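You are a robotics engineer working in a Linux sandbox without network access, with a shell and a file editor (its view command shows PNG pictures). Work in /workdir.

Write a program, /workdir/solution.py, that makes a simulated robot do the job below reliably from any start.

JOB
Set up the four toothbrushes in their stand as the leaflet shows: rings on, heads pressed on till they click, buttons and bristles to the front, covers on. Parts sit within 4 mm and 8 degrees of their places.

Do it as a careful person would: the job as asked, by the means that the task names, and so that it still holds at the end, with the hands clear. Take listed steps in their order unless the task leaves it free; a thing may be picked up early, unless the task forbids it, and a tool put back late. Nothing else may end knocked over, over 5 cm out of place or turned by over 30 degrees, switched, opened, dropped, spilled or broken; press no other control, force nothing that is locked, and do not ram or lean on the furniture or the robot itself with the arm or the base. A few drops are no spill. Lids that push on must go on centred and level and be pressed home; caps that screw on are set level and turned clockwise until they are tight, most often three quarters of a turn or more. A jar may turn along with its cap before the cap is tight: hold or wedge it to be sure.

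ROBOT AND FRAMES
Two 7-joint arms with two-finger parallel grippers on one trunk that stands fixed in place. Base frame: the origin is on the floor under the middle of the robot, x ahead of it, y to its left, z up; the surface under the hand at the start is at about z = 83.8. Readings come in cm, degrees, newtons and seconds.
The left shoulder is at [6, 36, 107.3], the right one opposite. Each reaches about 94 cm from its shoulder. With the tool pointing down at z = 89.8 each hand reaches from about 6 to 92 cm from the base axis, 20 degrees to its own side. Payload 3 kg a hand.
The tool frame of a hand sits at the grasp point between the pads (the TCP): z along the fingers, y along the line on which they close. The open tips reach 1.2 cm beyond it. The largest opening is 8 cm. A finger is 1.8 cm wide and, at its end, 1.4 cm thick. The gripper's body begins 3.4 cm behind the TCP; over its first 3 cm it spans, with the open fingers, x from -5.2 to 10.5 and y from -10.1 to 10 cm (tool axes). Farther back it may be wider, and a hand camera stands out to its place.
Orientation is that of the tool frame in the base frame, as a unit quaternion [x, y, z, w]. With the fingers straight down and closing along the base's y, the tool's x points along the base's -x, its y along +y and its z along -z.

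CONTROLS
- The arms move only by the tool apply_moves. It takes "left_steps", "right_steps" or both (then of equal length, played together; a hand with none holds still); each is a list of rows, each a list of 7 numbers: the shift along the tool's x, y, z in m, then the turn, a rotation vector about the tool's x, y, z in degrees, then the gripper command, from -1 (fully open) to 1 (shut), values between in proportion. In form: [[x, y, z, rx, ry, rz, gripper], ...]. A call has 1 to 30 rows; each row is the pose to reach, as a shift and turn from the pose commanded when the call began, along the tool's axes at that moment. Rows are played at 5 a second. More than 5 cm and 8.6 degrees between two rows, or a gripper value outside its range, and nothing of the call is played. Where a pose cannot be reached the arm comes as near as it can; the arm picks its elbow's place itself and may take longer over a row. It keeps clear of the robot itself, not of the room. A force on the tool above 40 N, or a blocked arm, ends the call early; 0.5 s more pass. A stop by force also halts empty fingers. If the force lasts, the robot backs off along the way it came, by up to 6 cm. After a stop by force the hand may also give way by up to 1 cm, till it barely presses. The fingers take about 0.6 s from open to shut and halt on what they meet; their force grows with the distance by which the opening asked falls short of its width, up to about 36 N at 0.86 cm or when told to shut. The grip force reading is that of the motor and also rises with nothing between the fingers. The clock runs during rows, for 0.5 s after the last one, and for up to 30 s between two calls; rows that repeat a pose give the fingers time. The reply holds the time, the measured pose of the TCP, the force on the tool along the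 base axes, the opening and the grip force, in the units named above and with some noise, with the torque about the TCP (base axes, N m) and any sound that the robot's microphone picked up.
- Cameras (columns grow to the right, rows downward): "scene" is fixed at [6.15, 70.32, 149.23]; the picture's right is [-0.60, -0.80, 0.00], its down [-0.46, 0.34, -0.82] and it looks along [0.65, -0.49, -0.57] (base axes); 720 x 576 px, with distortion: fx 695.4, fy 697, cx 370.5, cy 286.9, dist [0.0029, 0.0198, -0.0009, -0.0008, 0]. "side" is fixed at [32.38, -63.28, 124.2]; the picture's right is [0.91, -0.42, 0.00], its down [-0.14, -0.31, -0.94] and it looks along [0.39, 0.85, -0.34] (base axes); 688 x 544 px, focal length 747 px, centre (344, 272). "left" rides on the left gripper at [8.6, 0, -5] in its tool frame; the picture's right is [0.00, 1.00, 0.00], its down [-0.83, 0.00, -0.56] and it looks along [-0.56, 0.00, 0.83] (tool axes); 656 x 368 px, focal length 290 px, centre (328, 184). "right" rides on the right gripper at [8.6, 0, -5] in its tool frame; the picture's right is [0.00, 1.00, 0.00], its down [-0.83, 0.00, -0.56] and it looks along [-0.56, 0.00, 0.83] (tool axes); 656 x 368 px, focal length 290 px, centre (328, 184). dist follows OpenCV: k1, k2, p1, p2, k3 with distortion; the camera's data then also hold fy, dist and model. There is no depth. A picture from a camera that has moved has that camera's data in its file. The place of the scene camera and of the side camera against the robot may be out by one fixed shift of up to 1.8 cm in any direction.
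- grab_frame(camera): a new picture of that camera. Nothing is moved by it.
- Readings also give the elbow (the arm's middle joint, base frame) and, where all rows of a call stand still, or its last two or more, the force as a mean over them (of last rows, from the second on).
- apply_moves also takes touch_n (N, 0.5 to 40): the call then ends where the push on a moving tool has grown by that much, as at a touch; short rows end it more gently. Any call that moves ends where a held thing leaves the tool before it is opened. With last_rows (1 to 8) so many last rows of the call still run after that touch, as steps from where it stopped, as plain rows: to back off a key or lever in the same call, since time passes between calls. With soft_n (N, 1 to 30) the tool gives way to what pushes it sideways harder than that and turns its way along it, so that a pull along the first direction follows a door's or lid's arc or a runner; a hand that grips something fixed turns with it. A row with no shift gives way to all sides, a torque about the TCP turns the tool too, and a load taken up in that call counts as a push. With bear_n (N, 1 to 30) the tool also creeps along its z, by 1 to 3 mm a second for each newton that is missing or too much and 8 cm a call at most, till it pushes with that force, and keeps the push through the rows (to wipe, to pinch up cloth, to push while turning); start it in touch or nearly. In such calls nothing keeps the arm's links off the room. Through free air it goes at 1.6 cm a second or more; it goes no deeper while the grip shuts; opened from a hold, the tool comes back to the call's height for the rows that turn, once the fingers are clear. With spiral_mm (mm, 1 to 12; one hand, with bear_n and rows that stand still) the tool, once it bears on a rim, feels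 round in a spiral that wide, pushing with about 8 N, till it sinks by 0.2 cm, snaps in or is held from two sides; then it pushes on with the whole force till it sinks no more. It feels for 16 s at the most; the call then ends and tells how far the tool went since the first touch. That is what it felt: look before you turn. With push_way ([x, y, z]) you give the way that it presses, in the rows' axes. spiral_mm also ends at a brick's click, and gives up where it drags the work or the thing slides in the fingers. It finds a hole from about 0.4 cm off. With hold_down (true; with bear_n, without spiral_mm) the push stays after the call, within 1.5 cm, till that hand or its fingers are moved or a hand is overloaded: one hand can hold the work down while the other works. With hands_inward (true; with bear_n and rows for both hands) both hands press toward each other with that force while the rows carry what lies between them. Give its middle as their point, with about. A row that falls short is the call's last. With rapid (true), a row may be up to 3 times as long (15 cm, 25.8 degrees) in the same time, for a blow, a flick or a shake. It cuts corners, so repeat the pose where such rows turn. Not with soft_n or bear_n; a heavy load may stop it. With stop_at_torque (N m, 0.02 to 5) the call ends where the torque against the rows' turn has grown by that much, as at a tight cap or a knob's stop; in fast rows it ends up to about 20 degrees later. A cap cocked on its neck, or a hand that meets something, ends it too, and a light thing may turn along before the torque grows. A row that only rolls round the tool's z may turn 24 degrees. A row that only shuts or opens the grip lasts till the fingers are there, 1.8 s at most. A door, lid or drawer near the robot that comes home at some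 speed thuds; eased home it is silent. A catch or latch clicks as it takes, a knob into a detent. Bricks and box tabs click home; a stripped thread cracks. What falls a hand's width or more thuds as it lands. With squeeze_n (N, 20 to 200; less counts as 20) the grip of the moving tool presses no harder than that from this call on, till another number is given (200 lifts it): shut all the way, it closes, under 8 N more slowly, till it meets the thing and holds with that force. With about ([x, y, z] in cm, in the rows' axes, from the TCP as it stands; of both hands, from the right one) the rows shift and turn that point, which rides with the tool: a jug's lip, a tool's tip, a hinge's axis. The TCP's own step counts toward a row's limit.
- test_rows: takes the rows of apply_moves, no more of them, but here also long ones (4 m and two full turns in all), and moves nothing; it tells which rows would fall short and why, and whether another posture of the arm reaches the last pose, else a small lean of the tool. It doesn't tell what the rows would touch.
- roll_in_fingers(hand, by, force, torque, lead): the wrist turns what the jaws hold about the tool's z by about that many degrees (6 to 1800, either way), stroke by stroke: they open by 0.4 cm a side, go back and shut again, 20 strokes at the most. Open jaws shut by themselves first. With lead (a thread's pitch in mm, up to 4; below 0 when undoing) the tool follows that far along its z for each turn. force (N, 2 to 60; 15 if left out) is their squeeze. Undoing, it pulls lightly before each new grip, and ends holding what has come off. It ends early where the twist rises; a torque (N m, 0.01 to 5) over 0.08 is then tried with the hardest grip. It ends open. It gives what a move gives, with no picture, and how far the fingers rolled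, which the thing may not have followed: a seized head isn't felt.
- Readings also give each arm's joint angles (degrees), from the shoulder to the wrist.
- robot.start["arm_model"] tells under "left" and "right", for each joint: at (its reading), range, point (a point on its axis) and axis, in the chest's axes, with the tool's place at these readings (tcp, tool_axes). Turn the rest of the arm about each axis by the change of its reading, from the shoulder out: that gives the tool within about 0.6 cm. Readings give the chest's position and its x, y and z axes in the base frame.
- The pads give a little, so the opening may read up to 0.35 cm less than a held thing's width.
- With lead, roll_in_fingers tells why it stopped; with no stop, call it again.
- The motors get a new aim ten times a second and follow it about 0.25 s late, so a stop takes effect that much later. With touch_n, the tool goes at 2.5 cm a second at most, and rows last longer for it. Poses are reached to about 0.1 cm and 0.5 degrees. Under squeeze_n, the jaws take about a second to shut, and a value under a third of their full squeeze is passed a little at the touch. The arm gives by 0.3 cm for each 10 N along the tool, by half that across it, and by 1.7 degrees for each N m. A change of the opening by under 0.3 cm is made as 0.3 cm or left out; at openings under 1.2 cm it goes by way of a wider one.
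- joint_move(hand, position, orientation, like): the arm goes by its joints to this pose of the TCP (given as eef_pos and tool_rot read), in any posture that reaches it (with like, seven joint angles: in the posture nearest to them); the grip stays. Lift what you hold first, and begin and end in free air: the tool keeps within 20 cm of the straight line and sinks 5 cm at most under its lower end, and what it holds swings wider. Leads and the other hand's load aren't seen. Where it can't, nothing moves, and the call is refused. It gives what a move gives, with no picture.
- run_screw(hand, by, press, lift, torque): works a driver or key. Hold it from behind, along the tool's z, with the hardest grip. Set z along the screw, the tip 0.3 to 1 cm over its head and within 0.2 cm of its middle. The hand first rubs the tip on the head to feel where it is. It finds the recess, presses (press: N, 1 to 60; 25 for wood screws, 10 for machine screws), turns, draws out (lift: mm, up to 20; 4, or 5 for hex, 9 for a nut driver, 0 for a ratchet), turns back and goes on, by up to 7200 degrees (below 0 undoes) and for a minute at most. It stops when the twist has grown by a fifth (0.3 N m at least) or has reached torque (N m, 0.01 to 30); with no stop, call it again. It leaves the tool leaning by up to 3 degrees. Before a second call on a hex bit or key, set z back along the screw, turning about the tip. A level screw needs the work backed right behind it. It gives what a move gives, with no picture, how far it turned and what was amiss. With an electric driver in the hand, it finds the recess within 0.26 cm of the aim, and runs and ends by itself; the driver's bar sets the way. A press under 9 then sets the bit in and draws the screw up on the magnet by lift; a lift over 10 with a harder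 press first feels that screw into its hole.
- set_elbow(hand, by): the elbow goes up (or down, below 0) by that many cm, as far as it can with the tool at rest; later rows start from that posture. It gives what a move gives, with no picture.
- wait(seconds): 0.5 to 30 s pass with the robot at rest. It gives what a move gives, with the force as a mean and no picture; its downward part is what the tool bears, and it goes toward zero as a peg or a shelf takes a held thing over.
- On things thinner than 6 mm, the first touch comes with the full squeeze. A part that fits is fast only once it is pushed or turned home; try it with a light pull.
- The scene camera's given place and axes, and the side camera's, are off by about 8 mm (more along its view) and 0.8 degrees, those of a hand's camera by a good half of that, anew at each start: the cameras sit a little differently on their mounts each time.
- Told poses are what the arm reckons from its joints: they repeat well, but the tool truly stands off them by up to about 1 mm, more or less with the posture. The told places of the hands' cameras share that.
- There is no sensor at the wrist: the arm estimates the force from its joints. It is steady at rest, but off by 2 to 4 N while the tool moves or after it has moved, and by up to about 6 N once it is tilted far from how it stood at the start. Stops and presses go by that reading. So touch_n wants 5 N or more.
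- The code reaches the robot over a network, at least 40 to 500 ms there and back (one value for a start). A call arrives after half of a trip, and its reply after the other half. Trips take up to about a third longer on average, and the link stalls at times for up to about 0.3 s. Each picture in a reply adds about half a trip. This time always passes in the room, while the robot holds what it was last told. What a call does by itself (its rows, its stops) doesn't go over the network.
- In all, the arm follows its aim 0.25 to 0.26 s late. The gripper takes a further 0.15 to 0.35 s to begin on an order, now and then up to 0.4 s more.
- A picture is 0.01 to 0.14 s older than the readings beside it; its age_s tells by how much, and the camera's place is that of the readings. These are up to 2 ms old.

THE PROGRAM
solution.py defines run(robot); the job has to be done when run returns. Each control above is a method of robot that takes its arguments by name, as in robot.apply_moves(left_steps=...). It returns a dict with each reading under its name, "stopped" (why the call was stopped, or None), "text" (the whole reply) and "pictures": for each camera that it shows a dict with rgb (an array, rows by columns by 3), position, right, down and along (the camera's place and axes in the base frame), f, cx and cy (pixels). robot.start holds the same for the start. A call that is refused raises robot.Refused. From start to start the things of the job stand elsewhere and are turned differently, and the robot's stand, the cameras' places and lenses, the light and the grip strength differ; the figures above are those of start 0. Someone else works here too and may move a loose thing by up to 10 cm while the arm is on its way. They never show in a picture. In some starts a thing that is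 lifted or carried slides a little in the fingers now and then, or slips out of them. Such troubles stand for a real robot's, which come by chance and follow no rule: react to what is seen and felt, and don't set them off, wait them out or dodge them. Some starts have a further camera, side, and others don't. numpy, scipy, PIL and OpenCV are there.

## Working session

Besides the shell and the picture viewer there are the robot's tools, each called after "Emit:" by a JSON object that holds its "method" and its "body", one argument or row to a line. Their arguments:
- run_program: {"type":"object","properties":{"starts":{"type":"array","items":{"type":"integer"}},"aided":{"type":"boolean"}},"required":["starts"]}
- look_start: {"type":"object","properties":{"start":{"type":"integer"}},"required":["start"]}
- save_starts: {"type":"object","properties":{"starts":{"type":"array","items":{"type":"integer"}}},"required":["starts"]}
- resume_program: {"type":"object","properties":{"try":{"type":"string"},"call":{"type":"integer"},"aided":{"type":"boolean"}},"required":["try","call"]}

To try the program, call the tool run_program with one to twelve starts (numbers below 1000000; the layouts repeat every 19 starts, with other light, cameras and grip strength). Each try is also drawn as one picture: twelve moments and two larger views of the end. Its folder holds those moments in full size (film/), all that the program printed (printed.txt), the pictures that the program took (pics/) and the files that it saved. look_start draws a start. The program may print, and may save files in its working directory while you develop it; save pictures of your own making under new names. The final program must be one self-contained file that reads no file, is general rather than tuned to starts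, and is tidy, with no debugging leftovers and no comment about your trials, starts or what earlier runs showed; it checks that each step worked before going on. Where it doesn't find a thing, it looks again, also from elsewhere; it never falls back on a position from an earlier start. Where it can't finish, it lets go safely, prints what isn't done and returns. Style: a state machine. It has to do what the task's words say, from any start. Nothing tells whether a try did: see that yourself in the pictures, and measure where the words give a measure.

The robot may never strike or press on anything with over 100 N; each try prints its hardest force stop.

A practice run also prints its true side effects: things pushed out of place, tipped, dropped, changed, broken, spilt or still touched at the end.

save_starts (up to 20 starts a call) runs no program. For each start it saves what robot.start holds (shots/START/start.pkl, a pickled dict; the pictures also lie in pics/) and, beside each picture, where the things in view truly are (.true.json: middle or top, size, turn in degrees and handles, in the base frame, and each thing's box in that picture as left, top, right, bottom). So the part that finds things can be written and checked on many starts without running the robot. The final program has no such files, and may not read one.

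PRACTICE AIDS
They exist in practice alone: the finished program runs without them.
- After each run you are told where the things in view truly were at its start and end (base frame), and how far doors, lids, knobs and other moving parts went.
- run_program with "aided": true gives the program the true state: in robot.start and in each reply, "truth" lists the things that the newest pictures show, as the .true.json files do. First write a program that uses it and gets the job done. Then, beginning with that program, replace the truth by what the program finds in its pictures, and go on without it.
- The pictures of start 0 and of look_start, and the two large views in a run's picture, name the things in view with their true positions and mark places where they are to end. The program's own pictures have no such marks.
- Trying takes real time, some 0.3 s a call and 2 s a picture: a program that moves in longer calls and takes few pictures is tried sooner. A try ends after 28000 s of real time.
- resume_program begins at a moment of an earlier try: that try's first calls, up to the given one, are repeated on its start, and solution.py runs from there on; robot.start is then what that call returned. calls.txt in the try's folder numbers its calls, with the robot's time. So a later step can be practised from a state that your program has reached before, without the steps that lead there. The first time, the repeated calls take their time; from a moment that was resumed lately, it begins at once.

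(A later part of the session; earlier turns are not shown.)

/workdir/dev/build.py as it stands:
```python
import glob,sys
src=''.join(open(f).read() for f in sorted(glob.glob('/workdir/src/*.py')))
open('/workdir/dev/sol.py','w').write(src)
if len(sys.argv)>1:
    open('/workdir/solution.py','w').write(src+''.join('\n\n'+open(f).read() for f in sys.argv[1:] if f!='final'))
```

Emit:
{"method": "run_program", "body": {
  "starts": [124,125,126,127,128,129,130,131,135,141],
  "aided": false
}}

```text
start 124: the program ran to its end; ended at 755 s after 315 calls; force stops 0; side effects: none; picture: runs/048_start124/film.png
truly, at the start (base frame, cm): toothbrush stand middle [78.1, 11.6, 85.6], turned -98.0 degrees; teal toothbrush handle middle [76.1, 35.4, 92.0], turned -90.0 degrees; yellow marker ring middle [67.1, 42.0, 85.0], turned -90.0 degrees; blue brush cover middle [68.3, -4.8, 85.8], turned -92.0 degrees; black toothbrush handle middle [76.1, 48.6, 92.0], turned -90.0 degrees; red marker ring middle [67.9, 27.0, 85.0], turned 150.0 degrees; blue brush cover middle [68.1, -11.4, 85.8], turned -92.0 degrees; pink toothbrush handle middle [76.1, 28.8, 92.0], turned -90.0 degrees; green marker ring middle [66.7, 50.5, 85.0], turned 48.0 degrees; blue brush cover middle [67.8, -18.0, 85.8], turned -92.0 degrees; purple toothbrush handle middle [76.1, 42.0, 92.0], turned -90.0 degrees; orange marker ring middle [67.1, 35.4, 85.0], turned -90.0 degrees; blue brush cover middle [67.6, -24.6, 85.8], turned -92.0 degrees; white brush head middle [77.2, -5.1, 88.2], turned -92.0 degrees; white brush head middle [77.0, -11.8, 88.2], turned -52.0 degrees; white brush head middle [76.7, -18.3, 88.2], turned -122.0 degrees
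truly, at the end (base frame, cm): toothbrush stand middle [78.1, 11.6, 85.6], turned -98.0 degrees; teal toothbrush handle middle [79.2, 19.1, 92.1], turned -98.0 degrees; yellow marker ring middle [79.1, 19.1, 97.1], turned -98.0 degrees; blue brush cover middle [78.8, 19.2, 103.8], turned -98.0 degrees; black toothbrush handle middle [78.4, 14.1, 92.1], turned -97.0 degrees; red marker ring middle [78.4, 14.1, 97.1], turned 170.0 degrees; blue brush cover middle [77.3, 9.1, 103.8], turned -97.0 degrees; pink toothbrush handle middle [77.7, 9.1, 92.1], turned -97.0 degrees; green marker ring middle [77.6, 9.1, 97.1], turned -52.0 degrees; blue brush cover middle [78.1, 14.2, 103.8], turned -98.0 degrees; purple toothbrush handle middle [77.1, 4.1, 92.1], turned -97.0 degrees; orange marker ring middle [77.1, 4.1, 97.1], turned -111.0 degrees; blue brush cover middle [76.9, 4.2, 103.8], turned 172.0 degrees; white brush head middle [79.1, 19.1, 101.1], turned -99.0 degrees; white brush head middle [78.3, 14.1, 101.1], turned -98.0 degrees; white brush head middle [77.6, 9.1, 101.1], turned -97.0 degrees
All four brushes are set up.

start 125: the program ran to its end; ended at 1093 s after 393 calls; force stops 0; side effects: none; picture: runs/048_start125/film.png
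truly, at the start (base frame, cm): toothbrush stand middle [73.8, 26.5, 85.6], turned -98.0 degrees; teal toothbrush handle middle [79.7, 49.8, 92.0], turned -93.0 degrees; yellow marker ring middle [71.1, 56.9, 85.0], turned -93.0 degrees; blue brush cover middle [69.4, 7.7, 85.8], turned -94.0 degrees; black toothbrush handle middle [80.4, 63.0, 92.0], turned -93.0 degrees; red marker ring middle [68.8, 42.1, 85.0], turned -107.0 degrees; blue brush cover middle [68.9, 1.1, 85.8], turned -94.0 degrees; pink toothbrush handle middle [79.3, 43.2, 92.0], turned -93.0 degrees; green marker ring middle [71.4, 63.5, 85.0], turned -93.0 degrees; blue brush cover middle [68.4, -5.5, 85.8], turned -94.0 degrees; purple toothbrush handle middle [80.1, 56.4, 92.0], turned -93.0 degrees; orange marker ring middle [70.7, 50.3, 85.0], turned -93.0 degrees; blue brush cover middle [68.0, -12.1, 85.8], turned -94.0 degrees; white brush head middle [78.3, 7.0, 88.2], turned -94.0 degrees; white brush head middle [77.8, 0.4, 88.2], turned -54.0 degrees; white brush head middle [77.4, -6.1, 88.2], turned -124.0 degrees
truly, at the end (base frame, cm): toothbrush stand middle [73.8, 26.5, 85.6], turned -98.0 degrees; teal toothbrush handle middle [74.8, 34.0, 92.1], turned -98.0 degrees; yellow marker ring middle [74.8, 34.1, 97.1], turned -113.0 degrees; blue brush cover middle [73.3, 24.1, 103.8], turned -7.0 degrees; black toothbrush handle middle [74.1, 28.9, 92.1], turned -97.0 degrees; red marker ring middle [74.1, 28.9, 97.1], turned 178.0 degrees; blue brush cover middle [73.7, 29.0, 103.8], turned -98.0 degrees; pink toothbrush handle middle [73.6, 24.0, 92.1], turned -98.0 degrees; green marker ring middle [73.6, 24.1, 97.1], turned -128.0 degrees; blue brush cover middle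 [74.4, 34.0, 103.8], turned -98.0 degrees; purple toothbrush handle middle [72.9, 19.1, 92.1], turned -98.0 degrees; orange marker ring middle [72.9, 19.1, 97.1], turned -128.0 degrees; blue brush cover middle [84.5, 1.0, 84.9], turned -87.0 degrees; white brush head middle [73.5, 24.1, 101.1], turned -98.0 degrees; white brush head middle [72.8, 19.1, 101.1], turned -97.0 degrees; white brush head middle [74.0, 29.0, 101.1], turned -98.0 degrees
Setback: the cover slipped out of the fingers.
Setback: no cover that is still needed was found within reach.
Setback: no cover that is still needed was found within reach.
Not done: the cover of brush 4 from the left isn't fitted.

start 126: the program ran to its end; ended at 826 s after 342 calls; force stops 0; side effects: none; picture: runs/048_start126/film.png
truly, at the start (base frame, cm): toothbrush stand middle [74.6, 21.4, 85.6], turned -60.0 degrees; teal toothbrush handle middle [76.5, 50.1, 92.0], turned -87.0 degrees; yellow marker ring middle [67.2, 56.1, 85.0], turned -87.0 degrees; blue brush cover middle [70.6, 3.3, 85.8], turned -93.0 degrees; black toothbrush handle middle [75.8, 63.2, 92.0], turned -87.0 degrees; red marker ring middle [67.9, 43.0, 85.0], turned -87.0 degrees; blue brush cover middle [70.2, -3.3, 85.8], turned -93.0 degrees; pink toothbrush handle middle [76.9, 43.5, 92.0], turned -87.0 degrees; green marker ring middle [66.2, 60.6, 85.0], turned 110.0 degrees; blue brush cover middle [67.8, -11.2, 85.8], turned -55.0 degrees; purple toothbrush handle middle [76.2, 56.7, 92.0], turned -87.0 degrees; orange marker ring middle [65.7, 48.7, 85.0], turned -16.0 degrees; blue brush cover middle [68.0, -18.2, 85.8], turned 133.0 degrees; white brush head middle [79.5, 2.8, 88.2], turned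 -93.0 degrees; white brush head middle [79.2, -3.9, 88.2], turned -53.0 degrees; white brush head middle [78.8, -10.3, 88.2], turned -123.0 degrees
truly, at the end (base frame, cm): toothbrush stand middle [74.6, 21.4, 85.6], turned -60.0 degrees; teal toothbrush handle middle [70.9, 27.9, 92.1], turned -60.0 degrees; yellow marker ring middle [70.9, 27.9, 97.1], turned -106.0 degrees; blue brush cover middle [70.5, 27.7, 103.8], turned -61.0 degrees; black toothbrush handle middle [73.5, 23.6, 92.1], turned -60.0 degrees; red marker ring middle [73.4, 23.6, 97.1], turned -112.0 degrees; blue brush cover middle [73.2, 23.4, 103.8], turned -60.0 degrees; pink toothbrush handle middle [75.9, 19.3, 92.1], turned -60.0 degrees; green marker ring middle [75.9, 19.4, 97.1], turned 43.0 degrees; blue brush cover middle [75.7, 19.2, 103.8], turned 31.0 degrees; purple toothbrush handle middle [78.5, 15.0, 92.1], turned -60.0 degrees; orange marker ring middle [78.5, 14.9, 97.1], turned -37.0 degrees; blue brush cover middle [78.2, 14.8, 103.8], turned -149.0 degrees; white brush head middle [70.8, 27.9, 101.1], turned -60.0 degrees; white brush head middle [78.4, 14.9, 101.1], turned -60.0 degrees; white brush head middle [73.4, 23.5, 101.1], turned -60.0 degrees
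All four brushes are set up.

start 127: the program ran to its end; ended at 798 s after 310 calls; force stops 0; side effects: none; picture: runs/048_start127/film.png
truly, at the start (base frame, cm): toothbrush stand middle [73.2, 12.2, 85.6], turned -108.0 degrees; teal toothbrush handle middle [76.0, 39.9, 92.0], turned -87.0 degrees; yellow marker ring middle [66.7, 46.1, 85.0], turned -87.0 degrees; blue brush cover middle [71.4, -6.7, 85.8], turned -77.0 degrees; black toothbrush handle middle [75.3, 53.1, 92.0], turned -87.0 degrees; red marker ring middle [67.3, 32.9, 85.0], turned -87.0 degrees; blue brush cover middle [69.5, -11.5, 85.8], turned -95.0 degrees; pink toothbrush handle middle [76.3, 33.3, 92.0], turned -87.0 degrees; green marker ring middle [66.4, 52.7, 85.0], turned -87.0 degrees; blue brush cover middle [70.6, -19.6, 85.8], turned 160.0 degrees; purple toothbrush handle middle [75.7, 46.5, 92.0], turned -87.0 degrees; orange marker ring middle [67.0, 39.5, 85.0], turned -87.0 degrees; blue brush cover middle [68.2, -24.6, 85.8], turned -95.0 degrees; white brush head middle [79.0, -5.7, 88.2], turned -95.0 degrees; white brush head middle [78.3, -12.4, 88.2], turned -55.0 degrees; white brush head middle [77.7, -18.8, 88.2], turned -125.0 degrees
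truly, at the end (base frame, cm): toothbrush stand middle [73.2, 12.2, 85.6], turned -108.0 degrees; teal toothbrush handle middle [75.4, 19.4, 92.1], turned -107.0 degrees; yellow marker ring middle [75.3, 19.4, 97.1], turned -107.0 degrees; blue brush cover middle [75.1, 19.4, 103.8], turned -107.0 degrees; black toothbrush handle middle [73.9, 14.6, 92.1], turned -107.0 degrees; red marker ring middle [74.0, 14.6, 97.1], turned -103.0 degrees; blue brush cover middle [72.1, 9.8, 103.8], turned -107.0 degrees; pink toothbrush handle middle [72.4, 9.8, 92.1], turned -106.0 degrees; green marker ring middle [72.3, 9.8, 97.1], turned -124.0 degrees; blue brush cover middle [73.6, 14.7, 103.8], turned 163.0 degrees; purple toothbrush handle middle [70.8, 5.0, 92.1], turned -106.0 degrees; orange marker ring middle [70.8, 5.0, 97.1], turned -116.0 degrees; blue brush cover middle [70.5, 5.0, 103.8], turned -16.0 degrees; white brush head middle [75.3, 19.4, 101.1], turned -107.0 degrees; white brush head middle [73.8, 14.6, 101.1], turned -108.0 degrees; white brush head middle [72.3, 9.8, 101.1], turned -107.0 degrees
All four brushes are set up.

start 128: the program ran to its end; ended at 973 s after 359 calls; force stops 0; side effects: none; picture: runs/048_start128/film.png
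truly, at the start (base frame, cm): toothbrush stand middle [81.8, 17.9, 85.6], turned -90.0 degrees; teal toothbrush handle middle [80.5, 43.3, 92.0], turned -90.0 degrees; yellow marker ring middle [73.1, 51.1, 85.0], turned -20.0 degrees; blue brush cover middle [74.6, 0.1, 85.8], turned -89.0 degrees; black toothbrush handle middle [80.5, 56.5, 92.0], turned -90.0 degrees; red marker ring middle [71.5, 36.7, 85.0], turned -90.0 degrees; blue brush cover middle [74.7, -6.5, 85.8], turned -89.0 degrees; pink toothbrush handle middle [80.5, 36.7, 92.0], turned -90.0 degrees; green marker ring middle [72.9, 58.1, 85.0], turned 66.0 degrees; blue brush cover middle [74.7, -13.1, 85.8], turned -89.0 degrees; purple toothbrush handle middle [80.5, 49.9, 92.0], turned -90.0 degrees; orange marker ring middle [71.5, 43.3, 85.0], turned -90.0 degrees; blue brush cover middle [74.8, -19.7, 85.8], turned -89.0 degrees; white brush head middle [83.5, 0.2, 88.2], turned -89.0 degrees; white brush head middle [83.6, -6.4, 88.2], turned -49.0 degrees; white brush head middle [83.7, -13.0, 88.2], turned -119.0 degrees
truly, at the end (base frame, cm): toothbrush stand middle [81.8, 17.9, 85.6], turned -90.0 degrees; teal toothbrush handle middle [81.7, 25.5, 92.1], turned -90.0 degrees; yellow marker ring middle [81.7, 25.5, 97.1], turned -44.0 degrees; blue brush cover middle [81.4, 10.4, 103.8], turned -91.0 degrees; black toothbrush handle middle [81.8, 20.4, 92.1], turned -91.0 degrees; red marker ring middle [81.7, 20.4, 97.1], turned -99.0 degrees; blue brush cover middle [81.4, 25.5, 103.8], turned -90.0 degrees; pink toothbrush handle middle [81.8, 15.4, 92.1], turned -91.0 degrees; green marker ring middle [81.8, 15.5, 97.1], turned 27.0 degrees; blue brush cover middle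 [81.5, 15.3, 103.8], turned -89.0 degrees; purple toothbrush handle middle [81.7, 10.4, 92.1], turned -90.0 degrees; orange marker ring middle [81.8, 10.4, 97.1], turned -114.0 degrees; blue brush cover middle [81.4, 20.4, 103.8], turned 0.0 degrees; white brush head middle [81.7, 15.4, 101.1], turned -90.0 degrees; white brush head middle [81.7, 20.5, 101.1], turned -90.0 degrees; white brush head middle [81.7, 10.4, 101.1], turned -90.0 degrees
All four brushes are set up.

start 129: the program ran to its end; ended at 800 s after 313 calls; force stops 0; side effects: none; picture: runs/048_start129/film.png
truly, at the start (base frame, cm): toothbrush stand middle [80.5, 5.0, 85.6], turned -91.0 degrees; teal toothbrush handle middle [82.1, 30.9, 92.0], turned -86.0 degrees; yellow marker ring middle [72.7, 36.8, 85.0], turned -86.0 degrees; blue brush cover middle [73.1, -12.9, 85.8], turned -81.0 degrees; black toothbrush handle middle [81.2, 44.0, 92.0], turned -86.0 degrees; red marker ring middle [73.7, 23.6, 85.0], turned -86.0 degrees; blue brush cover middle [74.1, -19.4, 85.8], turned -81.0 degrees; pink toothbrush handle middle [82.6, 24.3, 92.0], turned -86.0 degrees; green marker ring middle [74.1, 43.0, 85.0], turned -155.0 degrees; blue brush cover middle [75.1, -25.9, 85.8], turned -81.0 degrees; purple toothbrush handle middle [81.7, 37.5, 92.0], turned -86.0 degrees; orange marker ring middle [73.2, 30.2, 85.0], turned -86.0 degrees; blue brush cover middle [78.0, -34.1, 85.8], turned 52.0 degrees; white brush head middle [81.9, -11.5, 88.2], turned -81.0 degrees; white brush head middle [82.9, -18.1, 88.2], turned -41.0 degrees; white brush head middle [83.9, -24.5, 88.2], turned -111.0 degrees
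truly, at the end (base frame, cm): toothbrush stand middle [80.5, 5.0, 85.6], turned -91.0 degrees; teal toothbrush handle middle [80.6, 12.5, 92.1], turned -90.0 degrees; yellow marker ring middle [80.7, 12.4, 97.1], turned -99.0 degrees; blue brush cover middle [80.3, 12.5, 103.8], turned -91.0 degrees; black toothbrush handle middle [80.5, 7.6, 92.1], turned -91.0 degrees; red marker ring middle [80.5, 7.6, 97.1], turned -94.0 degrees; blue brush cover middle [80.2, 2.6, 103.8], turned 178.0 degrees; pink toothbrush handle middle [80.4, 2.5, 92.1], turned -91.0 degrees; green marker ring middle [80.4, 2.5, 97.1], turned -153.0 degrees; blue brush cover middle [80.0, -2.4, 103.8], turned 178.0 degrees; purple toothbrush handle middle [80.3, -2.4, 92.1], turned -91.0 degrees; orange marker ring middle [80.2, -2.5, 97.1], turned -142.0 degrees; blue brush cover middle [80.3, 7.5, 103.8], turned -2.0 degrees; white brush head middle [80.6, 12.5, 101.1], turned -91.0 degrees; white brush head middle [80.3, 2.5, 101.1], turned -92.0 degrees; white brush head middle [80.2, -2.4, 101.1], turned -92.0 degrees
All four brushes are set up.

start 130: the program ran to its end; ended at 842 s after 315 calls; force stops 0; side effects: none; picture: runs/048_start130/film.png
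truly, at the start (base frame, cm): toothbrush stand middle [73.0, 6.5, 85.6], turned -116.0 degrees; teal toothbrush handle middle [76.3, 31.1, 92.0], turned -96.0 degrees; yellow marker ring middle [68.1, 38.7, 85.0], turned -96.0 degrees; blue brush cover middle [71.4, -10.2, 85.8], turned -89.0 degrees; black toothbrush handle middle [77.7, 44.2, 92.0], turned -96.0 degrees; red marker ring middle [66.6, 25.5, 85.0], turned -96.0 degrees; blue brush cover middle [71.5, -16.8, 85.8], turned -89.0 degrees; pink toothbrush handle middle [75.6, 24.6, 92.0], turned -96.0 degrees; green marker ring middle [68.8, 45.2, 85.0], turned -96.0 degrees; blue brush cover middle [71.6, -23.4, 85.8], turned -89.0 degrees; purple toothbrush handle middle [77.0, 37.7, 92.0], turned -96.0 degrees; orange marker ring middle [67.3, 32.1, 85.0], turned -96.0 degrees; blue brush cover middle [71.6, -30.0, 85.8], turned -89.0 degrees; white brush head middle [80.3, -10.1, 88.2], turned -89.0 degrees; white brush head middle [80.4, -16.8, 88.2], turned -49.0 degrees; white brush head middle [80.5, -23.3, 88.2], turned -119.0 degrees
truly, at the end (base frame, cm): toothbrush stand middle [73.0, 6.5, 85.6], turned -116.0 degrees; teal toothbrush handle middle [76.4, 13.3, 92.1], turned -116.0 degrees; yellow marker ring middle [76.4, 13.3, 97.1], turned -103.0 degrees; blue brush cover middle [69.3, -0.2, 103.8], turned -116.0 degrees; black toothbrush handle middle [74.2, 8.8, 92.1], turned -116.0 degrees; red marker ring middle [74.2, 8.8, 97.1], turned -110.0 degrees; blue brush cover middle [76.1, 13.4, 103.8], turned -116.0 degrees; pink toothbrush handle middle [71.9, 4.4, 92.1], turned -116.0 degrees; green marker ring middle [71.9, 4.4, 97.1], turned -130.0 degrees; blue brush cover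 middle [73.9, 8.9, 103.8], turned -27.0 degrees; purple toothbrush handle middle [69.7, -0.2, 92.1], turned -115.0 degrees; orange marker ring middle [69.7, -0.2, 97.1], turned -120.0 degrees; blue brush cover middle [71.5, 4.5, 103.8], turned -26.0 degrees; white brush head middle [74.1, 8.8, 101.1], turned -117.0 degrees; white brush head middle [76.3, 13.3, 101.1], turned -116.0 degrees; white brush head middle [71.8, 4.4, 101.1], turned -115.0 degrees
All four brushes are set up.

start 131: the program ran to its end; ended at 812 s after 336 calls; force stops 0; side effects: none; picture: runs/048_start131/film.png
truly, at the start (base frame, cm): toothbrush stand middle [78.5, 11.9, 85.6], turned -76.0 degrees; teal toothbrush handle middle [82.4, 35.2, 92.0], turned -101.0 degrees; yellow marker ring middle [74.8, 43.4, 85.0], turned -101.0 degrees; blue brush cover middle [74.1, -6.7, 85.8], turned -86.0 degrees; black toothbrush handle middle [84.9, 48.2, 92.0], turned -101.0 degrees; red marker ring middle [70.6, 29.7, 85.0], turned -50.0 degrees; blue brush cover middle [74.6, -13.3, 85.8], turned -86.0 degrees; pink toothbrush handle middle [81.1, 28.8, 92.0], turned -101.0 degrees; green marker ring middle [76.1, 49.9, 85.0], turned -101.0 degrees; blue brush cover middle [75.1, -19.9, 85.8], turned -86.0 degrees; purple toothbrush handle middle [83.7, 41.7, 92.0], turned -101.0 degrees; orange marker ring middle [71.4, 35.6, 85.0], turned -143.0 degrees; blue brush cover middle [75.6, -26.5, 85.8], turned -86.0 degrees; white brush head middle [83.0, -6.1, 88.2], turned -86.0 degrees; white brush head middle [83.5, -12.7, 88.2], turned -46.0 degrees; white brush head middle [84.0, -19.2, 88.2], turned -116.0 degrees
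truly, at the end (base frame, cm): toothbrush stand middle [78.5, 11.9, 85.6], turned -76.0 degrees; teal toothbrush handle middle [76.6, 19.2, 92.1], turned -76.0 degrees; yellow marker ring middle [76.6, 19.2, 97.1], turned -123.0 degrees; blue brush cover middle [76.3, 19.1, 103.8], turned -76.0 degrees; black toothbrush handle middle [77.9, 14.2, 92.1], turned -76.0 degrees; red marker ring middle [77.8, 14.2, 97.1], turned -70.0 degrees; blue brush cover middle [77.5, 14.2, 103.8], turned -76.0 degrees; pink toothbrush handle middle [79.1, 9.4, 92.1], turned -77.0 degrees; green marker ring middle [79.0, 9.5, 97.1], turned -126.0 degrees; blue brush cover middle [78.8, 9.4, 103.8], turned -167.0 degrees; purple toothbrush handle middle [80.3, 4.6, 92.1], turned -77.0 degrees; orange marker ring middle [80.3, 4.7, 97.1], turned 177.0 degrees; blue brush cover middle [79.8, 4.5, 103.8], turned -166.0 degrees; white brush head middle [76.5, 19.2, 101.1], turned -76.0 degrees; white brush head middle [77.8, 14.2, 101.1], turned -76.0 degrees; white brush head middle [80.2, 4.6, 101.1], turned -76.0 degrees
All four brushes are set up.

start 135: the program ran to its end; ended at 870 s after 363 calls; force stops 0; side effects: none; picture: runs/048_start135/film.png
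truly, at the start (base frame, cm): toothbrush stand middle [81.7, 15.9, 85.6], turned -80.0 degrees; teal toothbrush handle middle [85.4, 40.9, 92.0], turned -90.0 degrees; yellow marker ring middle [76.4, 47.6, 85.0], turned -90.0 degrees; blue brush cover middle [72.7, -2.1, 85.8], turned -93.0 degrees; black toothbrush handle middle [85.4, 54.1, 92.0], turned -90.0 degrees; red marker ring middle [74.8, 33.0, 85.0], turned -53.0 degrees; blue brush cover middle [72.4, -8.7, 85.8], turned -93.0 degrees; pink toothbrush handle middle [85.3, 34.3, 92.0], turned -90.0 degrees; green marker ring middle [76.4, 54.2, 85.0], turned -90.0 degrees; blue brush cover middle [72.0, -15.3, 85.8], turned -93.0 degrees; purple toothbrush handle middle [85.4, 47.5, 92.0], turned -90.0 degrees; orange marker ring middle [76.4, 41.0, 85.0], turned -90.0 degrees; blue brush cover middle [71.7, -21.9, 85.8], turned -93.0 degrees; white brush head middle [81.6, -2.6, 88.2], turned -93.0 degrees; white brush head middle [81.3, -9.2, 88.2], turned -53.0 degrees; white brush head middle [81.0, -15.7, 88.2], turned -123.0 degrees
truly, at the end (base frame, cm): toothbrush stand middle [81.7, 15.9, 85.6], turned -80.0 degrees; teal toothbrush handle middle [80.4, 23.4, 92.1], turned -80.0 degrees; yellow marker ring middle [80.4, 23.3, 97.1], turned -101.0 degrees; blue brush cover middle [80.0, 23.2, 103.8], turned -79.0 degrees; black toothbrush handle middle [81.3, 18.5, 92.1], turned -80.0 degrees; red marker ring middle [81.3, 18.5, 97.1], turned -90.0 degrees; blue brush cover middle [80.9, 18.4, 103.8], turned -80.0 degrees; pink toothbrush handle middle [82.2, 13.4, 92.1], turned -79.0 degrees; green marker ring middle [82.1, 13.4, 97.1], turned -128.0 degrees; blue brush cover middle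 [81.9, 13.4, 103.8], turned -81.0 degrees; purple toothbrush handle middle [83.0, 8.6, 92.1], turned -80.0 degrees; orange marker ring middle [83.0, 8.6, 97.1], turned -132.0 degrees; blue brush cover middle [82.7, 8.5, 103.8], turned -80.0 degrees; white brush head middle [80.3, 23.3, 101.1], turned -79.0 degrees; white brush head middle [83.0, 8.6, 101.1], turned -81.0 degrees; white brush head middle [82.1, 13.4, 101.1], turned -81.0 degrees
All four brushes are set up.

start 141: the program ran to its end; ended at 769 s after 307 calls; force stops 0; side effects: none; picture: runs/048_start141/film.png
truly, at the start (base frame, cm): toothbrush stand middle [73.4, 16.2, 85.6], turned -69.0 degrees; teal toothbrush handle middle [77.0, 39.7, 92.0], turned -95.0 degrees; yellow marker ring middle [68.7, 47.1, 85.0], turned -95.0 degrees; blue brush cover middle [68.3, -3.1, 85.8], turned -86.0 degrees; black toothbrush handle middle [78.2, 52.8, 92.0], turned -95.0 degrees; red marker ring middle [67.4, 34.0, 85.0], turned -95.0 degrees; blue brush cover middle [68.7, -9.7, 85.8], turned -86.0 degrees; pink toothbrush handle middle [76.4, 33.1, 92.0], turned -95.0 degrees; green marker ring middle [69.3, 53.7, 85.0], turned -95.0 degrees; blue brush cover middle [69.2, -16.3, 85.8], turned -86.0 degrees; purple toothbrush handle middle [77.6, 46.2, 92.0], turned -95.0 degrees; orange marker ring middle [68.0, 40.5, 85.0], turned -95.0 degrees; blue brush cover middle [69.7, -22.9, 85.8], turned -86.0 degrees; white brush head middle [77.2, -2.5, 88.2], turned -86.0 degrees; white brush head middle [77.7, -9.1, 88.2], turned -46.0 degrees; white brush head middle [78.1, -15.6, 88.2], turned -116.0 degrees
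truly, at the end (base frame, cm): toothbrush stand middle [73.4, 16.2, 85.6], turned -69.0 degrees; teal toothbrush handle middle [70.8, 23.3, 92.1], turned -68.0 degrees; yellow marker ring middle [70.8, 23.3, 97.1], turned -113.0 degrees; blue brush cover middle [70.6, 23.1, 103.8], turned -158.0 degrees; black toothbrush handle middle [72.6, 18.6, 92.1], turned -69.0 degrees; red marker ring middle [72.5, 18.6, 97.1], turned -89.0 degrees; blue brush cover middle [72.2, 18.6, 103.8], turned -70.0 degrees; pink toothbrush handle middle [74.3, 13.8, 92.1], turned -70.0 degrees; green marker ring middle [74.3, 13.8, 97.1], turned -145.0 degrees; blue brush cover middle [73.9, 13.8, 103.8], turned -70.0 degrees; purple toothbrush handle middle [76.1, 9.2, 92.1], turned -69.0 degrees; orange marker ring middle [76.1, 9.2, 97.1], turned -129.0 degrees; blue brush cover middle [75.8, 9.2, 103.8], turned -159.0 degrees; white brush head middle [70.7, 23.3, 101.1], turned -70.0 degrees; white brush head middle [74.2, 13.8, 101.1], turned -70.0 degrees; white brush head middle [72.5, 18.6, 101.1], turned -70.0 degrees
All four brushes are set up.
```

```bash
cd /workdir && cp solution.py dev/fallback_048.py; ls runs/048_start125 runs/048_start125/pics | head -150 | tr '\n' ' '; cat runs/048_start125/printed.txt; cat dev/un.py
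```

```text
runs/048_start125: calls.txt film film.png pics printed.txt solution.py  runs/048_start125/pics: 000_left.json 000_left.png 000_right.json 000_right.png 000_scene.json 000_scene.png 000_side.json 000_side.png 004_left.json 004_left.png 006_left.json 006_left.png 009_left.json 009_left.png 011_left.json 011_left.png 014_left.json 014_left.png 016_left.json 016_left.png 021_right.json 021_right.png 024_right.json 024_right.png 026_right.json 026_right.png 029_right.json 029_right.png 031_right.json 031_right.png 034_right.json 034_right.png 038_left.json 038_left.png 051_left.json 051_left.png 057_left.json 057_left.png 059_left.json 059_left.png 070_left.json 070_left.png 076_left.json 076_left.png 078_left.json 078_left.png 088_left.json 088_left.png 094_left.json 094_left.png 097_left.json 097_left.png 108_left.json 108_left.png 115_left.json 115_left.png 119_left.json 119_left.png 127_left.json 127_left.png 132_left.json 132_left.png 135_left.json 135_left.png 144_left.json 144_left.png 149_left.json 149_left.png 152_left.json 152_left.png 161_left.json 161_left.png 166_left.json 166_left.png 168_left.json 168_left.png 177_left.json 177_left.png 183_left.json 183_left.png 187_right.json 187_right.png 195_right.json 195_right.png 204_left.json 204_left.png 213_left.json 213_left.png 220_left.json 220_left.png 223_left.json 223_left.png 232_left.json 232_left.png 240_left.json 240_left.png 243_left.json 243_left.png 245_left.json 245_left.png 254_left.json 254_left.png 260_left.json 260_left.png 262_left.json 262_left.png 270_left.json 270_left.png 277_left.json 277_left.png 280_left.json 280_left.png 288_left.json 288_left.png 293_left.json 293_left.png 296_left.json 296_left.png 307_left.json 307_left.png 310_left.json 310_left.png 312_left.json 312_left.png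 314_left.json 314_left.png 316_left.json 316_left.png 318_left.json 318_left.png 322_right.json 322_right.png 324_right.json 324_right.png 326_right.json 326_right.png 329_right.json 329_right.png 331_right.json 331_right.png 333_right.json Setback: the cover slipped out of the fingers.
Setback: no cover that is still needed was found within reach.
Setback: no cover that is still needed was found within reach.
Not done: the cover of brush 4 from the left isn't fitted.
"""views from an unaided run's pics, with the cameras of an aided run on the same start"""
import sys; sys.path.insert(0,'/workdir/dev')
from rv import *
import json
def uview(run,name,D,gap):
    P=f'/workdir/runs/{run}/pics/{name}'; pic=json.load(open(P+'.json')); pic['rgb']=cv2.imread(P+'.png')[:,:,::-1].copy(); side=name.split('_')[1]
    l=next(l for l in D['log'] if l['side']==side); ref=View(l['picture'],Camera(),l['tool'],8); mount=inverse(l['tool'])@ref.told
    v=View(pic,D['cam'][side],np.eye(4),gap); v.tool=v.told@inverse(mount); return v
```

View /workdir/runs/048_start125/film.png

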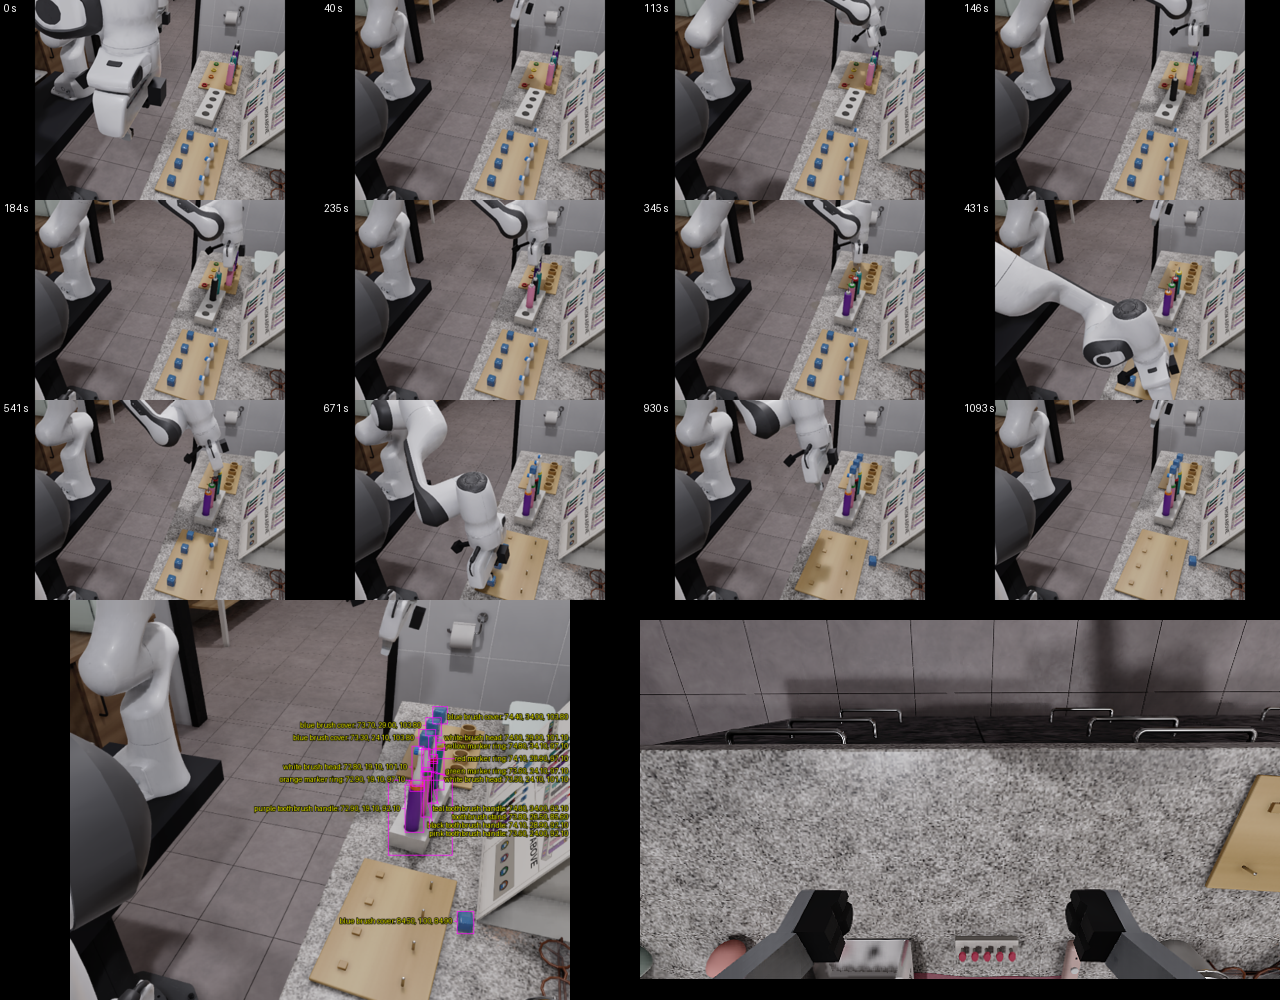

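```bash
cd /workdir && cat dev/hook.py dev/rv.py dev/reg.py dev/t7.py; cat dev/resume.txt; : > dev/resume.txt; python3 dev/build.py dev/hook.py
```

```text
# ---- dev hook
import pickle as _pk, time as _time, copy as _copy
np.set_printoptions(precision=2, suppress=True, linewidth=200)
_LOG = []; _T = {"truth": [], "job": None, "state": ""}; _F = open("dev.txt", "w")
def _say(*a):
    print(*a, file=_F, flush=True)
def lean_of(frame): return math.degrees(math.acos(np.clip(frame[2, 2], -1.0, 1.0)))
def _tframe(t): return upright([t['centre'][0], t['centre'][1], t['foot_top_z'][0]], t['yaw'] - 90)
def _true(kind, frame, colour=None):
    c = [t for t in _T["truth"] if kind in t['name'] and (kind not in ("handle", "ring") or colour in t['name'])]
    c = [t for t in c if norm(_tframe(t)[:3, 3] - frame[:3, 3]) < 4 or kind in ("handle", "ring", "stand")]
    return min(c, key=lambda t: norm(_tframe(t)[:3, 3] - frame[:3, 3])) if c else None
def _err(thing, frame, shape=None):
    t = _true(thing.kind, frame, thing.colour)
    if not t: return ""
    mid = apply(frame, [0, 0, thing.shape.middle[2]])
    return f"err {mid - t['centre']} {wrap(yaw_of(frame) - t['yaw'] + 90, {'cover': 90, 'ring': 1e-3}.get(thing.kind, 360)):.0f} lean {lean_of(frame):.1f}/{t['tilt']}"
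def _snapshot(job):
    r = job.room
    return dict(things=[(t.kind, t.colour, None if t.frame is None else t.frame.copy(), t.slot) for t in r.things()], counter=r.ground.height,
                loads={a.side: (a.load.kind, a.load.colour, a.in_hand.copy()) for a in job.arms if a.load})
def _look(self):
    reply = self.robot.grab_frame(camera=self.side); _T["truth"] = reply.get("truth", [])
    pic = reply["pictures"][self.side]
    _LOG.append(dict(picture=pic, side=self.side, tool=self.tool, gap=self.gap, state=_T["state"], truth=_T["truth"], time=self.readings["time"], **_snapshot(_T["job"])))
    return View(pic, self.camera, self.tool, self.gap, self.held_body())
Arm.look = _look
_play = Arm.play
def _play2(self, poses, **o):
    try:
        return _play(self, poses, **o)
    finally:
        r = self.readings; e = apart(self.tool, poses[-1])
        for k in [k for k in r if "out of reach" in k or "clear" in k]:
            _say("      REACH", k[:5], r.pop(k), r[self.side + "_joint angles"], r[self.side + "_elbow"])
        if o and "squeeze_n" not in o or r["stopped"] or r["heard"] or e[0] > 0.5 and len(poses) != 29:
            _say(f"      play t={r['time']} {o} n={len(poses)} at {self.tool[:3,3]} left {self.tool[:3,3]-poses[-1][:3,3]} F {np.array(r[self.side + '_ft_force'])} gap {self.gap} heard '{r['heard']}' {(r['stopped'] or '').replace('stopped in ', '').replace('the force on the tool changed by as much as was asked', 'TOUCH').split(';')[0][:90]}")
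Arm.play = _play2
def _wrap(name, show):
    f = globals()[name]
    def g(*a, **k):
        r = f(*a, **k); _say(f"    {name} #{len(_LOG)-1}", show(r, *a)); return r
    globals()[name] = g
_untwist = Arm.untwist
def _untwist2(self, goal):
    _say("    UNTWIST", self.side, self.tool[:3, 3], self.readings[self.side + "_joint angles"]); _untwist(self, goal); _say("      ->", self.tool[:3, 3], self.readings[self.side + "_joint angles"])
Arm.untwist = _untwist2
_wrap("sight_loose", lambda r, room, part, view: f"{part} " + ("None" if r is None else f"d {r[:3,3]-part.frame[:3,3]} {wrap(yaw_of(r)-yaw_of(part.frame)):.0f} {_err(part, r)}"))
_wrap("sight_fitted", lambda r, room, th, *a: f"{th} s {r.support:.2f}/{r.count} own {r.support_of(th.colour):.2f} b {r.support_of('button'):.2f} d {r.frame[:3,3]-th.frame[:3,3]} {wrap(yaw_of(r.frame)-yaw_of(th.frame)):.0f} {_err(th, r.frame)}")
_wrap("sight_held", lambda r, room, arm, *a: f"{arm.load} s {r.support:.2f}/{r.count} d {r.frame[:3,3]-arm.held_body()[1][:3,3]} {turn_vector(r.frame@inverse(arm.held_body()[1]))} {_err(arm.load, r.frame)}")
_wrap("take_stock", lambda r, room, *a: f"missing {r} " + " ".join(f"{t.kind[:2]}{t.frame[:3,3].round(1)}{yaw_of(footing(t.kind, t.frame))%360:.0f}{'F' * int(fallen(t.frame))}{'?' * int(t.in_doubt)}" for t in room.things() if t.slot is None and (fallen(t.frame) or t.in_doubt or len(_LOG) < 30 or t.kind == room.open_steps()[0][0]))
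    + " TRUE " + " ".join({f"{t['name'].split()[-1]}{np.round(t['centre'], 1)}/{t['tilt']}" for l in _LOG[-12:] for t in l["truth"] if t['tilt'] > 8}))
_wrap("seek_button", lambda r, room, th, v: f"{th} turn {wrap(yaw_of(r)-yaw_of(th.frame)):.0f} askew {wrap(yaw_of(r)-yaw_of(room.stand.frame)):.0f} {_err(th, r)}")
_wrap("sight_cover", lambda r, room, th, views: f"{len(views)} views {r[:3,3]} axis {r[:3,2]} {_err(th, r)}")
_CP = {}
def _checkpoint(job):
    r = job.room
    _CP[_T["calls"]] = dict(time=job.arms[0].readings["time"], snap=_snapshot(job), ground=dict(vars(r.ground)), backdrop=r.ground.backdrop, colours=r.colours,
        posts=[(s.corners[:, :2].max().round(3), s.corners[:, 2].max().round(3), f) for s, f in r.posts], cams={a.side: (a.camera.error, a.camera.gain) for a in job.arms},
        readings={k: v for k, v in job.arms[0].readings.items() if k not in ("pictures", "truth")}, grips={a.side: a.grip for a in job.arms})
    _pk.dump(_CP, open("cp.pkl", "wb"))
def _restore(job):
    import glob
    name, call = open("/workdir/dev/resume.txt").read().split(); _T["calls"] = int(call)
    c = _pk.load(open(f"/workdir/runs/{name}/cp.pkl", "rb"))[int(call)]; r = job.room
    r.ground.backdrop, r.colours = c["backdrop"], c["colours"]; vars(r.ground).update(c["ground"])
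    r.posts = [(post_shape(float(a), float(b)), f) for a, b, f in c["posts"]]
    for k, col, f, s in c["snap"]["things"]:
        if k == "stand": r.stand = Thing(k, col, f)
        else: r.parts.append(Thing(k, col, f, s))
    for a in job.arms:
        a.camera.error, a.camera.gain = c["cams"][a.side]; a.calibrated = True; a.grip = c["grips"][a.side]
class _Robot:
    def __init__(self, robot):
        self._r = robot; self.Refused = robot.Refused; self.start = robot.start
        if robot.start.get("time", 1) > 0:
            name, call = open("/workdir/dev/resume.txt").read().split()
            self.start = _pk.load(open(f"/workdir/runs/{name}/cp.pkl", "rb"))[int(call)]["readings"]
    def __getattr__(self, name):
        def f(**k):
            _T["calls"] += 1
            return getattr(self._r, name)(**k)
        return f
_T["calls"] = 0
_survey = Job.survey
def _survey2(self):
    if self.room.stand is None and self.robot.start["time"] > 0 and not _LOG:
        _restore(self); self.surveyed = True; self.inspected = False; return self.choose
    return _survey(self)
Job.survey = _survey2
def _state(name):
    f = getattr(Job, name)
    def g(self):
        _T["job"] = self; _T["state"] = name; m = self.move
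        if name == "choose" and self.surveyed: _checkpoint(self)
        if name == "approach":
            side = bearing(m.grasp[:3, 1]) - 90
            _say(f"== call {_T['calls']} t={m.arm.readings['time']:.0f} cpu={_time.process_time():.0f} {m.part} at {m.part.frame[:3,3]} -> {m.slot} {m.target[:3,3] if m.relay else ''} {m.arm.side} side {wrap(m.way[2]-180):.0f} pitch {m.way[3]} {f'FALLEN obl {m.oblique} to lean {lean_of(m.target):.0f} ' * int(fallen(m.part.frame))}cost {m.cost:.1f}")
        elif name not in ("choose", "grasp", "carry", "align", "let_go", "verify", "insert", "press") and not name.startswith("fit_"): _say("  " + name)
        try:
            return f(self)
        except Exception as e:
            _say("  !!", name, repr(e)); raise
    setattr(Job, name, g)
for _n in [n for n in vars(Job) if n in ("survey", "choose", "approach", "grasp", "carry", "align", "put_down", "let_go", "verify", "inspect", "recover", "regain", "twist", "face", "leave_load", "insert", "press", "examine") or n.startswith("fit_")]: _state(_n)
_run = run
def run(robot):
    try:
        _run(_Robot(robot))
    finally:
        j = _T["job"]
        _pk.dump(dict(log=_LOG, cams={a.side: (a.camera.error, a.camera.gain) for a in j.arms}, bare=j.room.ground.points, ground=dict(vars(j.room.ground)), backdrop=j.room.ground.backdrop), open("log.pkl", "wb"))
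        _say(f"end t={j.arms[0].readings['time']:.0f} cpu={_time.process_time():.0f} pics={len(_LOG)} setbacks={j.setbacks}")

MOST_SETBACKS = 8
import sys; sys.path.insert(0,'/workdir/dev')
from util import *
class FA: pass
def load(run):
    D=pickle.load(open(sorted(glob.glob(f'/workdir/runs/{run}*/log.pkl'))[0],'rb')); cams={}
    for s,(e,g) in D['cams'].items(): cams[s]=Camera(); cams[s].error=e; cams[s].gain=g
    D['cam']=cams; return D
def plain(D,i):
    l=D['log'][i]; return View(l['picture'],D['cam'][l['side']],l['tool'],l['gap'])
def surveys(D):
    out=[]; last=None
    for i,l in enumerate(D['log']):
        if l['state']=='survey':
            if last!=i-1: out.append([])
            out[-1].append(i); last=i
    return out
def ground(D):
    if 'G' not in D:
        G=D['G']=Ground(); G.add_points(D['bare']); S=surveys(D)
        if 'ground' in D: vars(G).update(D['ground'])
        elif S: G.map_out([plain(D,i) for i in S[0]])
        else: G.off_tray=G.off_tray+50
    return D['G']
def state(D,i):
    l=D['log'][i]; R=Room(); R.ground=ground(D); R.ground.backdrop=D['backdrop']
    for k,c,f,s in l['things']:
        t=Thing(k,c,f,s)
        if k=='stand': R.stand=t
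        else: R.parts.append(t)
    a=Arm.__new__(Arm); a.side=l['side']; a.sign=1 if a.side=='left' else -1; a.shoulder=np.array([6,36*a.sign,107.3]); a.camera=D['cam'][a.side]
    a.readings={a.side+'_eef_pos':l['tool'][:3,3],a.side+'_tool_rot':Rotation.from_matrix(l['tool'][:3,:3]).as_quat(),a.side+'_finger_gap':l['gap']}; a.load=None; a.grip=1-l['gap']/4
    if a.side in l['loads']:
        k,c,ih=l['loads'][a.side]; a.load=Thing(k,c,None); a.in_hand=ih
    v=View(l['picture'],a.camera,l['tool'],l['gap'],a.held_body())
    return R,a,v
def full(v,items,others=(),scale=2):
    im=cv2.resize(v.raw,None,fx=scale,fy=scale,interpolation=cv2.INTER_CUBIC)
    for shape,frame in items:
        pts,px,nr,inner,outer=outline(v,shape,frame,[o for o in others if o[1] is not frame])
        if len(px):
            o,w=edge_candidates(v,px,nr,inner,outer,2); ok=((np.abs(o)<1)&(w>.15)).any(1)
            for p,k in zip((px+.5)*scale-.5,ok): cv2.circle(im,tuple(np.round(p).astype(int)),1,(0,255,0) if k else (255,0,0),-1)
    return im
def save(im,name='/tmp/v.png'): cv2.imwrite(name,im[:,:,::-1])
if __name__=='__main__':
    D=load(sys.argv[1]); ims=[]
    for i in map(int,sys.argv[2:]):
        R,a,v=state(D,i); B=R.bodies()+([a.held_body()] if a.load else []); v.load=None
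        ims.append(full(v,B,B,2 if len(sys.argv)==3 else 1))
    while len(ims)>1 and len(ims)%2: ims.append(ims[0]*0)
    save(ims[0] if len(ims)==1 else np.vstack([np.hstack(ims[i:i+2]) for i in range(0,len(ims),2)]))
"""re-run the close sightings of logged runs: reg.py KINDS run-globs"""
import sys; sys.path.insert(0,'/workdir/dev')
from rv import *
def runs(globs):
    for g in globs:
        for f in sorted(glob.glob(f'/workdir/runs/{g}*/log.pkl')):
            D=pickle.load(open(f,'rb')); D['cam']={}
            for s,(e,gn) in D['cams'].items(): c=D['cam'][s]=Camera(); c.error=e; c.gain=gn
            yield f.split('/')[-2],D
def terr(l,th,frame):
    c=[t for t in l['truth'] if th.kind in t['name'] and (th.kind not in('handle','ring') or th.colour in t['name'])]
    mid=apply(frame,[0,0,th.shape.middle[2]]); c=[t for t in c if norm(mid-t['centre'])<2]
    return (mid-c[0]['centre'], wrap(yaw_of(frame)-c[0]['yaw']+90,{'cover':90,'ring':1e-3}.get(th.kind,360))) if c else (np.full(3,np.nan),np.nan)
if __name__=='__main__':
    kinds=sys.argv[1].split(','); S={}
    for name,D in runs(sys.argv[2:]):
        for i,l in enumerate(D['log']):
            if l['state'] not in('approach','align','verify'): continue
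            R,a,v=state(D,i)
            if l['state']=='align':
                th=a.load
                if th.kind not in kinds: continue
                f=sight_held(R,a,v)
            else:
                th=min([p for p in R.parts if (p.slot is None)==(l['state']=='approach')],key=lambda p:norm(apply(p.frame,(0,0,GRIPS[p.kind].heights[0]+GRIPS[p.kind].hover))-v.tool[:3,3]))
                if th.kind not in kinds: continue
                f=sight_fitted(R,th,v) if l['state']=='verify' else fit(th.shape,th.frame,[v],resting(th.shape,.5,yaw_doubt(th,th.frame,v,8))(th.frame),R.neighbours(th),reach=.5)
            e,y=terr(l,th,f.frame); S.setdefault((str(th),l['state']),[]).append((min(f.support,f.support_of(th.colour)) if l['state']!='align' else f.support,norm(e[:2]),y,name[1:]+':'+str(i)))
    for k in sorted(S):
        a=np.array([r[:3] for r in S[k]]); w=sorted(S[k])[:3]
        print(k,len(a),'sup med %.2f'%np.median(a[:,0]),'xy med %.2f max %.2f'%(np.nanmedian(a[:,1]),np.nanmax(a[:,1])),'yaw rms %.1f'%np.sqrt(np.nanmean(a[:,2]**2)),' '.join('%.2f@%s'%(r[0],r[3].replace('start','')) for r in w))
"""offline: how often can a randomly fallen part be stood up: t7.py kind n runs"""
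import sys; sys.path.insert(0,'/workdir/dev')
from t5 import *
def why(R,a,goal):
    r=Route(R,a,goal); print('  WHY',a.side,'load',a.load,[ (t[:3,3].round(1),round(bearing(t[:3,1])-90),round(math.degrees(math.acos(-t[2,2]))),round(Posture(a.shoulder,t).roll),round(r.obstacles.in_passing(a,t),2)) for t in (a.tool,goal)])
    ways=([r.low_way()] if a.load else [])+list(r.high_ways())[:400:90]
    for path in ways:
        P=[t for x,y in zip([r.start,*path],path) for t in stations(x,y)[1:]]; e=[Posture(a.shoulder,t).excess for t in P]; s=[r.shortfall(t,.3) for t in P]
        print('     n',len(P),'excess %.1f@%d'%(max(e),np.argmax(e)),'short %.2f@%d'%(max(s),np.argmax(s)))
kind,n=sys.argv[1],int(sys.argv[2]); rng=np.random.default_rng(1); tot=collections.Counter()
for name,D in runs(sys.argv[3:]):
    R=mkroom(D); G=R.ground
    for k in KINDS[:KINDS.index(kind)+1]:
        for sl in (SLOTS if k!=kind else (0,2)):
            p=next(p for p in R.loose(k) if p.colour==R.colours[k][sl]); p.frame=R.seat(k,sl); p.slot=sl
    p=R.loose(kind)[0]; home=p.frame[:3,3].copy(); A=[FA('left'),FA('right')]; out=[]
    while len(out)<n:
        seat=R.seat(kind,1)[:3,3]; pl=(seat+(home-seat)*rng.uniform(0,1)**2)[:2]+rng.normal(size=2)*5
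        if kind=='cover':
            r=[turn((180,0,0)),turn((0,90,0))][rng.random()<.8]; f=upright([*pl,0],rng.uniform(0,360))@pose(rotation=r)@pose(-p.shape.middle); f=raised(f,-G.under(apply(f,p.shape.corners),0))
        else: f=laid(p.shape,pl,rng.uniform(0,360),rng.uniform(0,360),G)
        O=Obstacles(R,p); c=apply(f,p.shape.corners)
        if O.from_load(p.shape,f)<0.1 or c[:,0].min()<G.edge or R.stand.shape.distance(apply(inverse(R.stand.frame),c))<0.05: continue
        p.frame=f; t0=time.process_time(); P=Planner(R,A,[]); m=P.stand_up(p,f,SLANTS); how='up'
        if not m: m=P.shift(p); how='shift' if m else 'NONE'
        if m:
            a=m.arm; a.gap=m.opening; a.tool=FA(a.side).tool
            if not Route(R,a,m.at_part(m.grip.hover)).find(): how+='!go'; why(R,a,m.at_part(m.grip.hover))
            R.parts.remove(p); a.load=p; a.in_hand=m.in_hand(f); a.gap=m.grip.width; a.tool=m.at_part(1.0)
            if not Route(R,a,m.before_target()).find(): how+='!carry'; why(R,a,m.before_target())
            R.parts.append(p); a.load=None
        tot[how]+=1; loc=apply(inverse(R.stand.frame),footing(kind,f)[:3,3])
        out.append(f"{how}({loc[0]:.0f},{loc[1]:.0f})"+(f"o{abs(m.oblique):.0f}" if m and m.oblique else '')+f" {time.process_time()-t0:.0f}s")
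    print(name,R.stand.frame[:2,3].round(),'edge %.0f'%G.edge,' | '.join(out),flush=True)
print(kind,dict(tot))
032_start2 252
```

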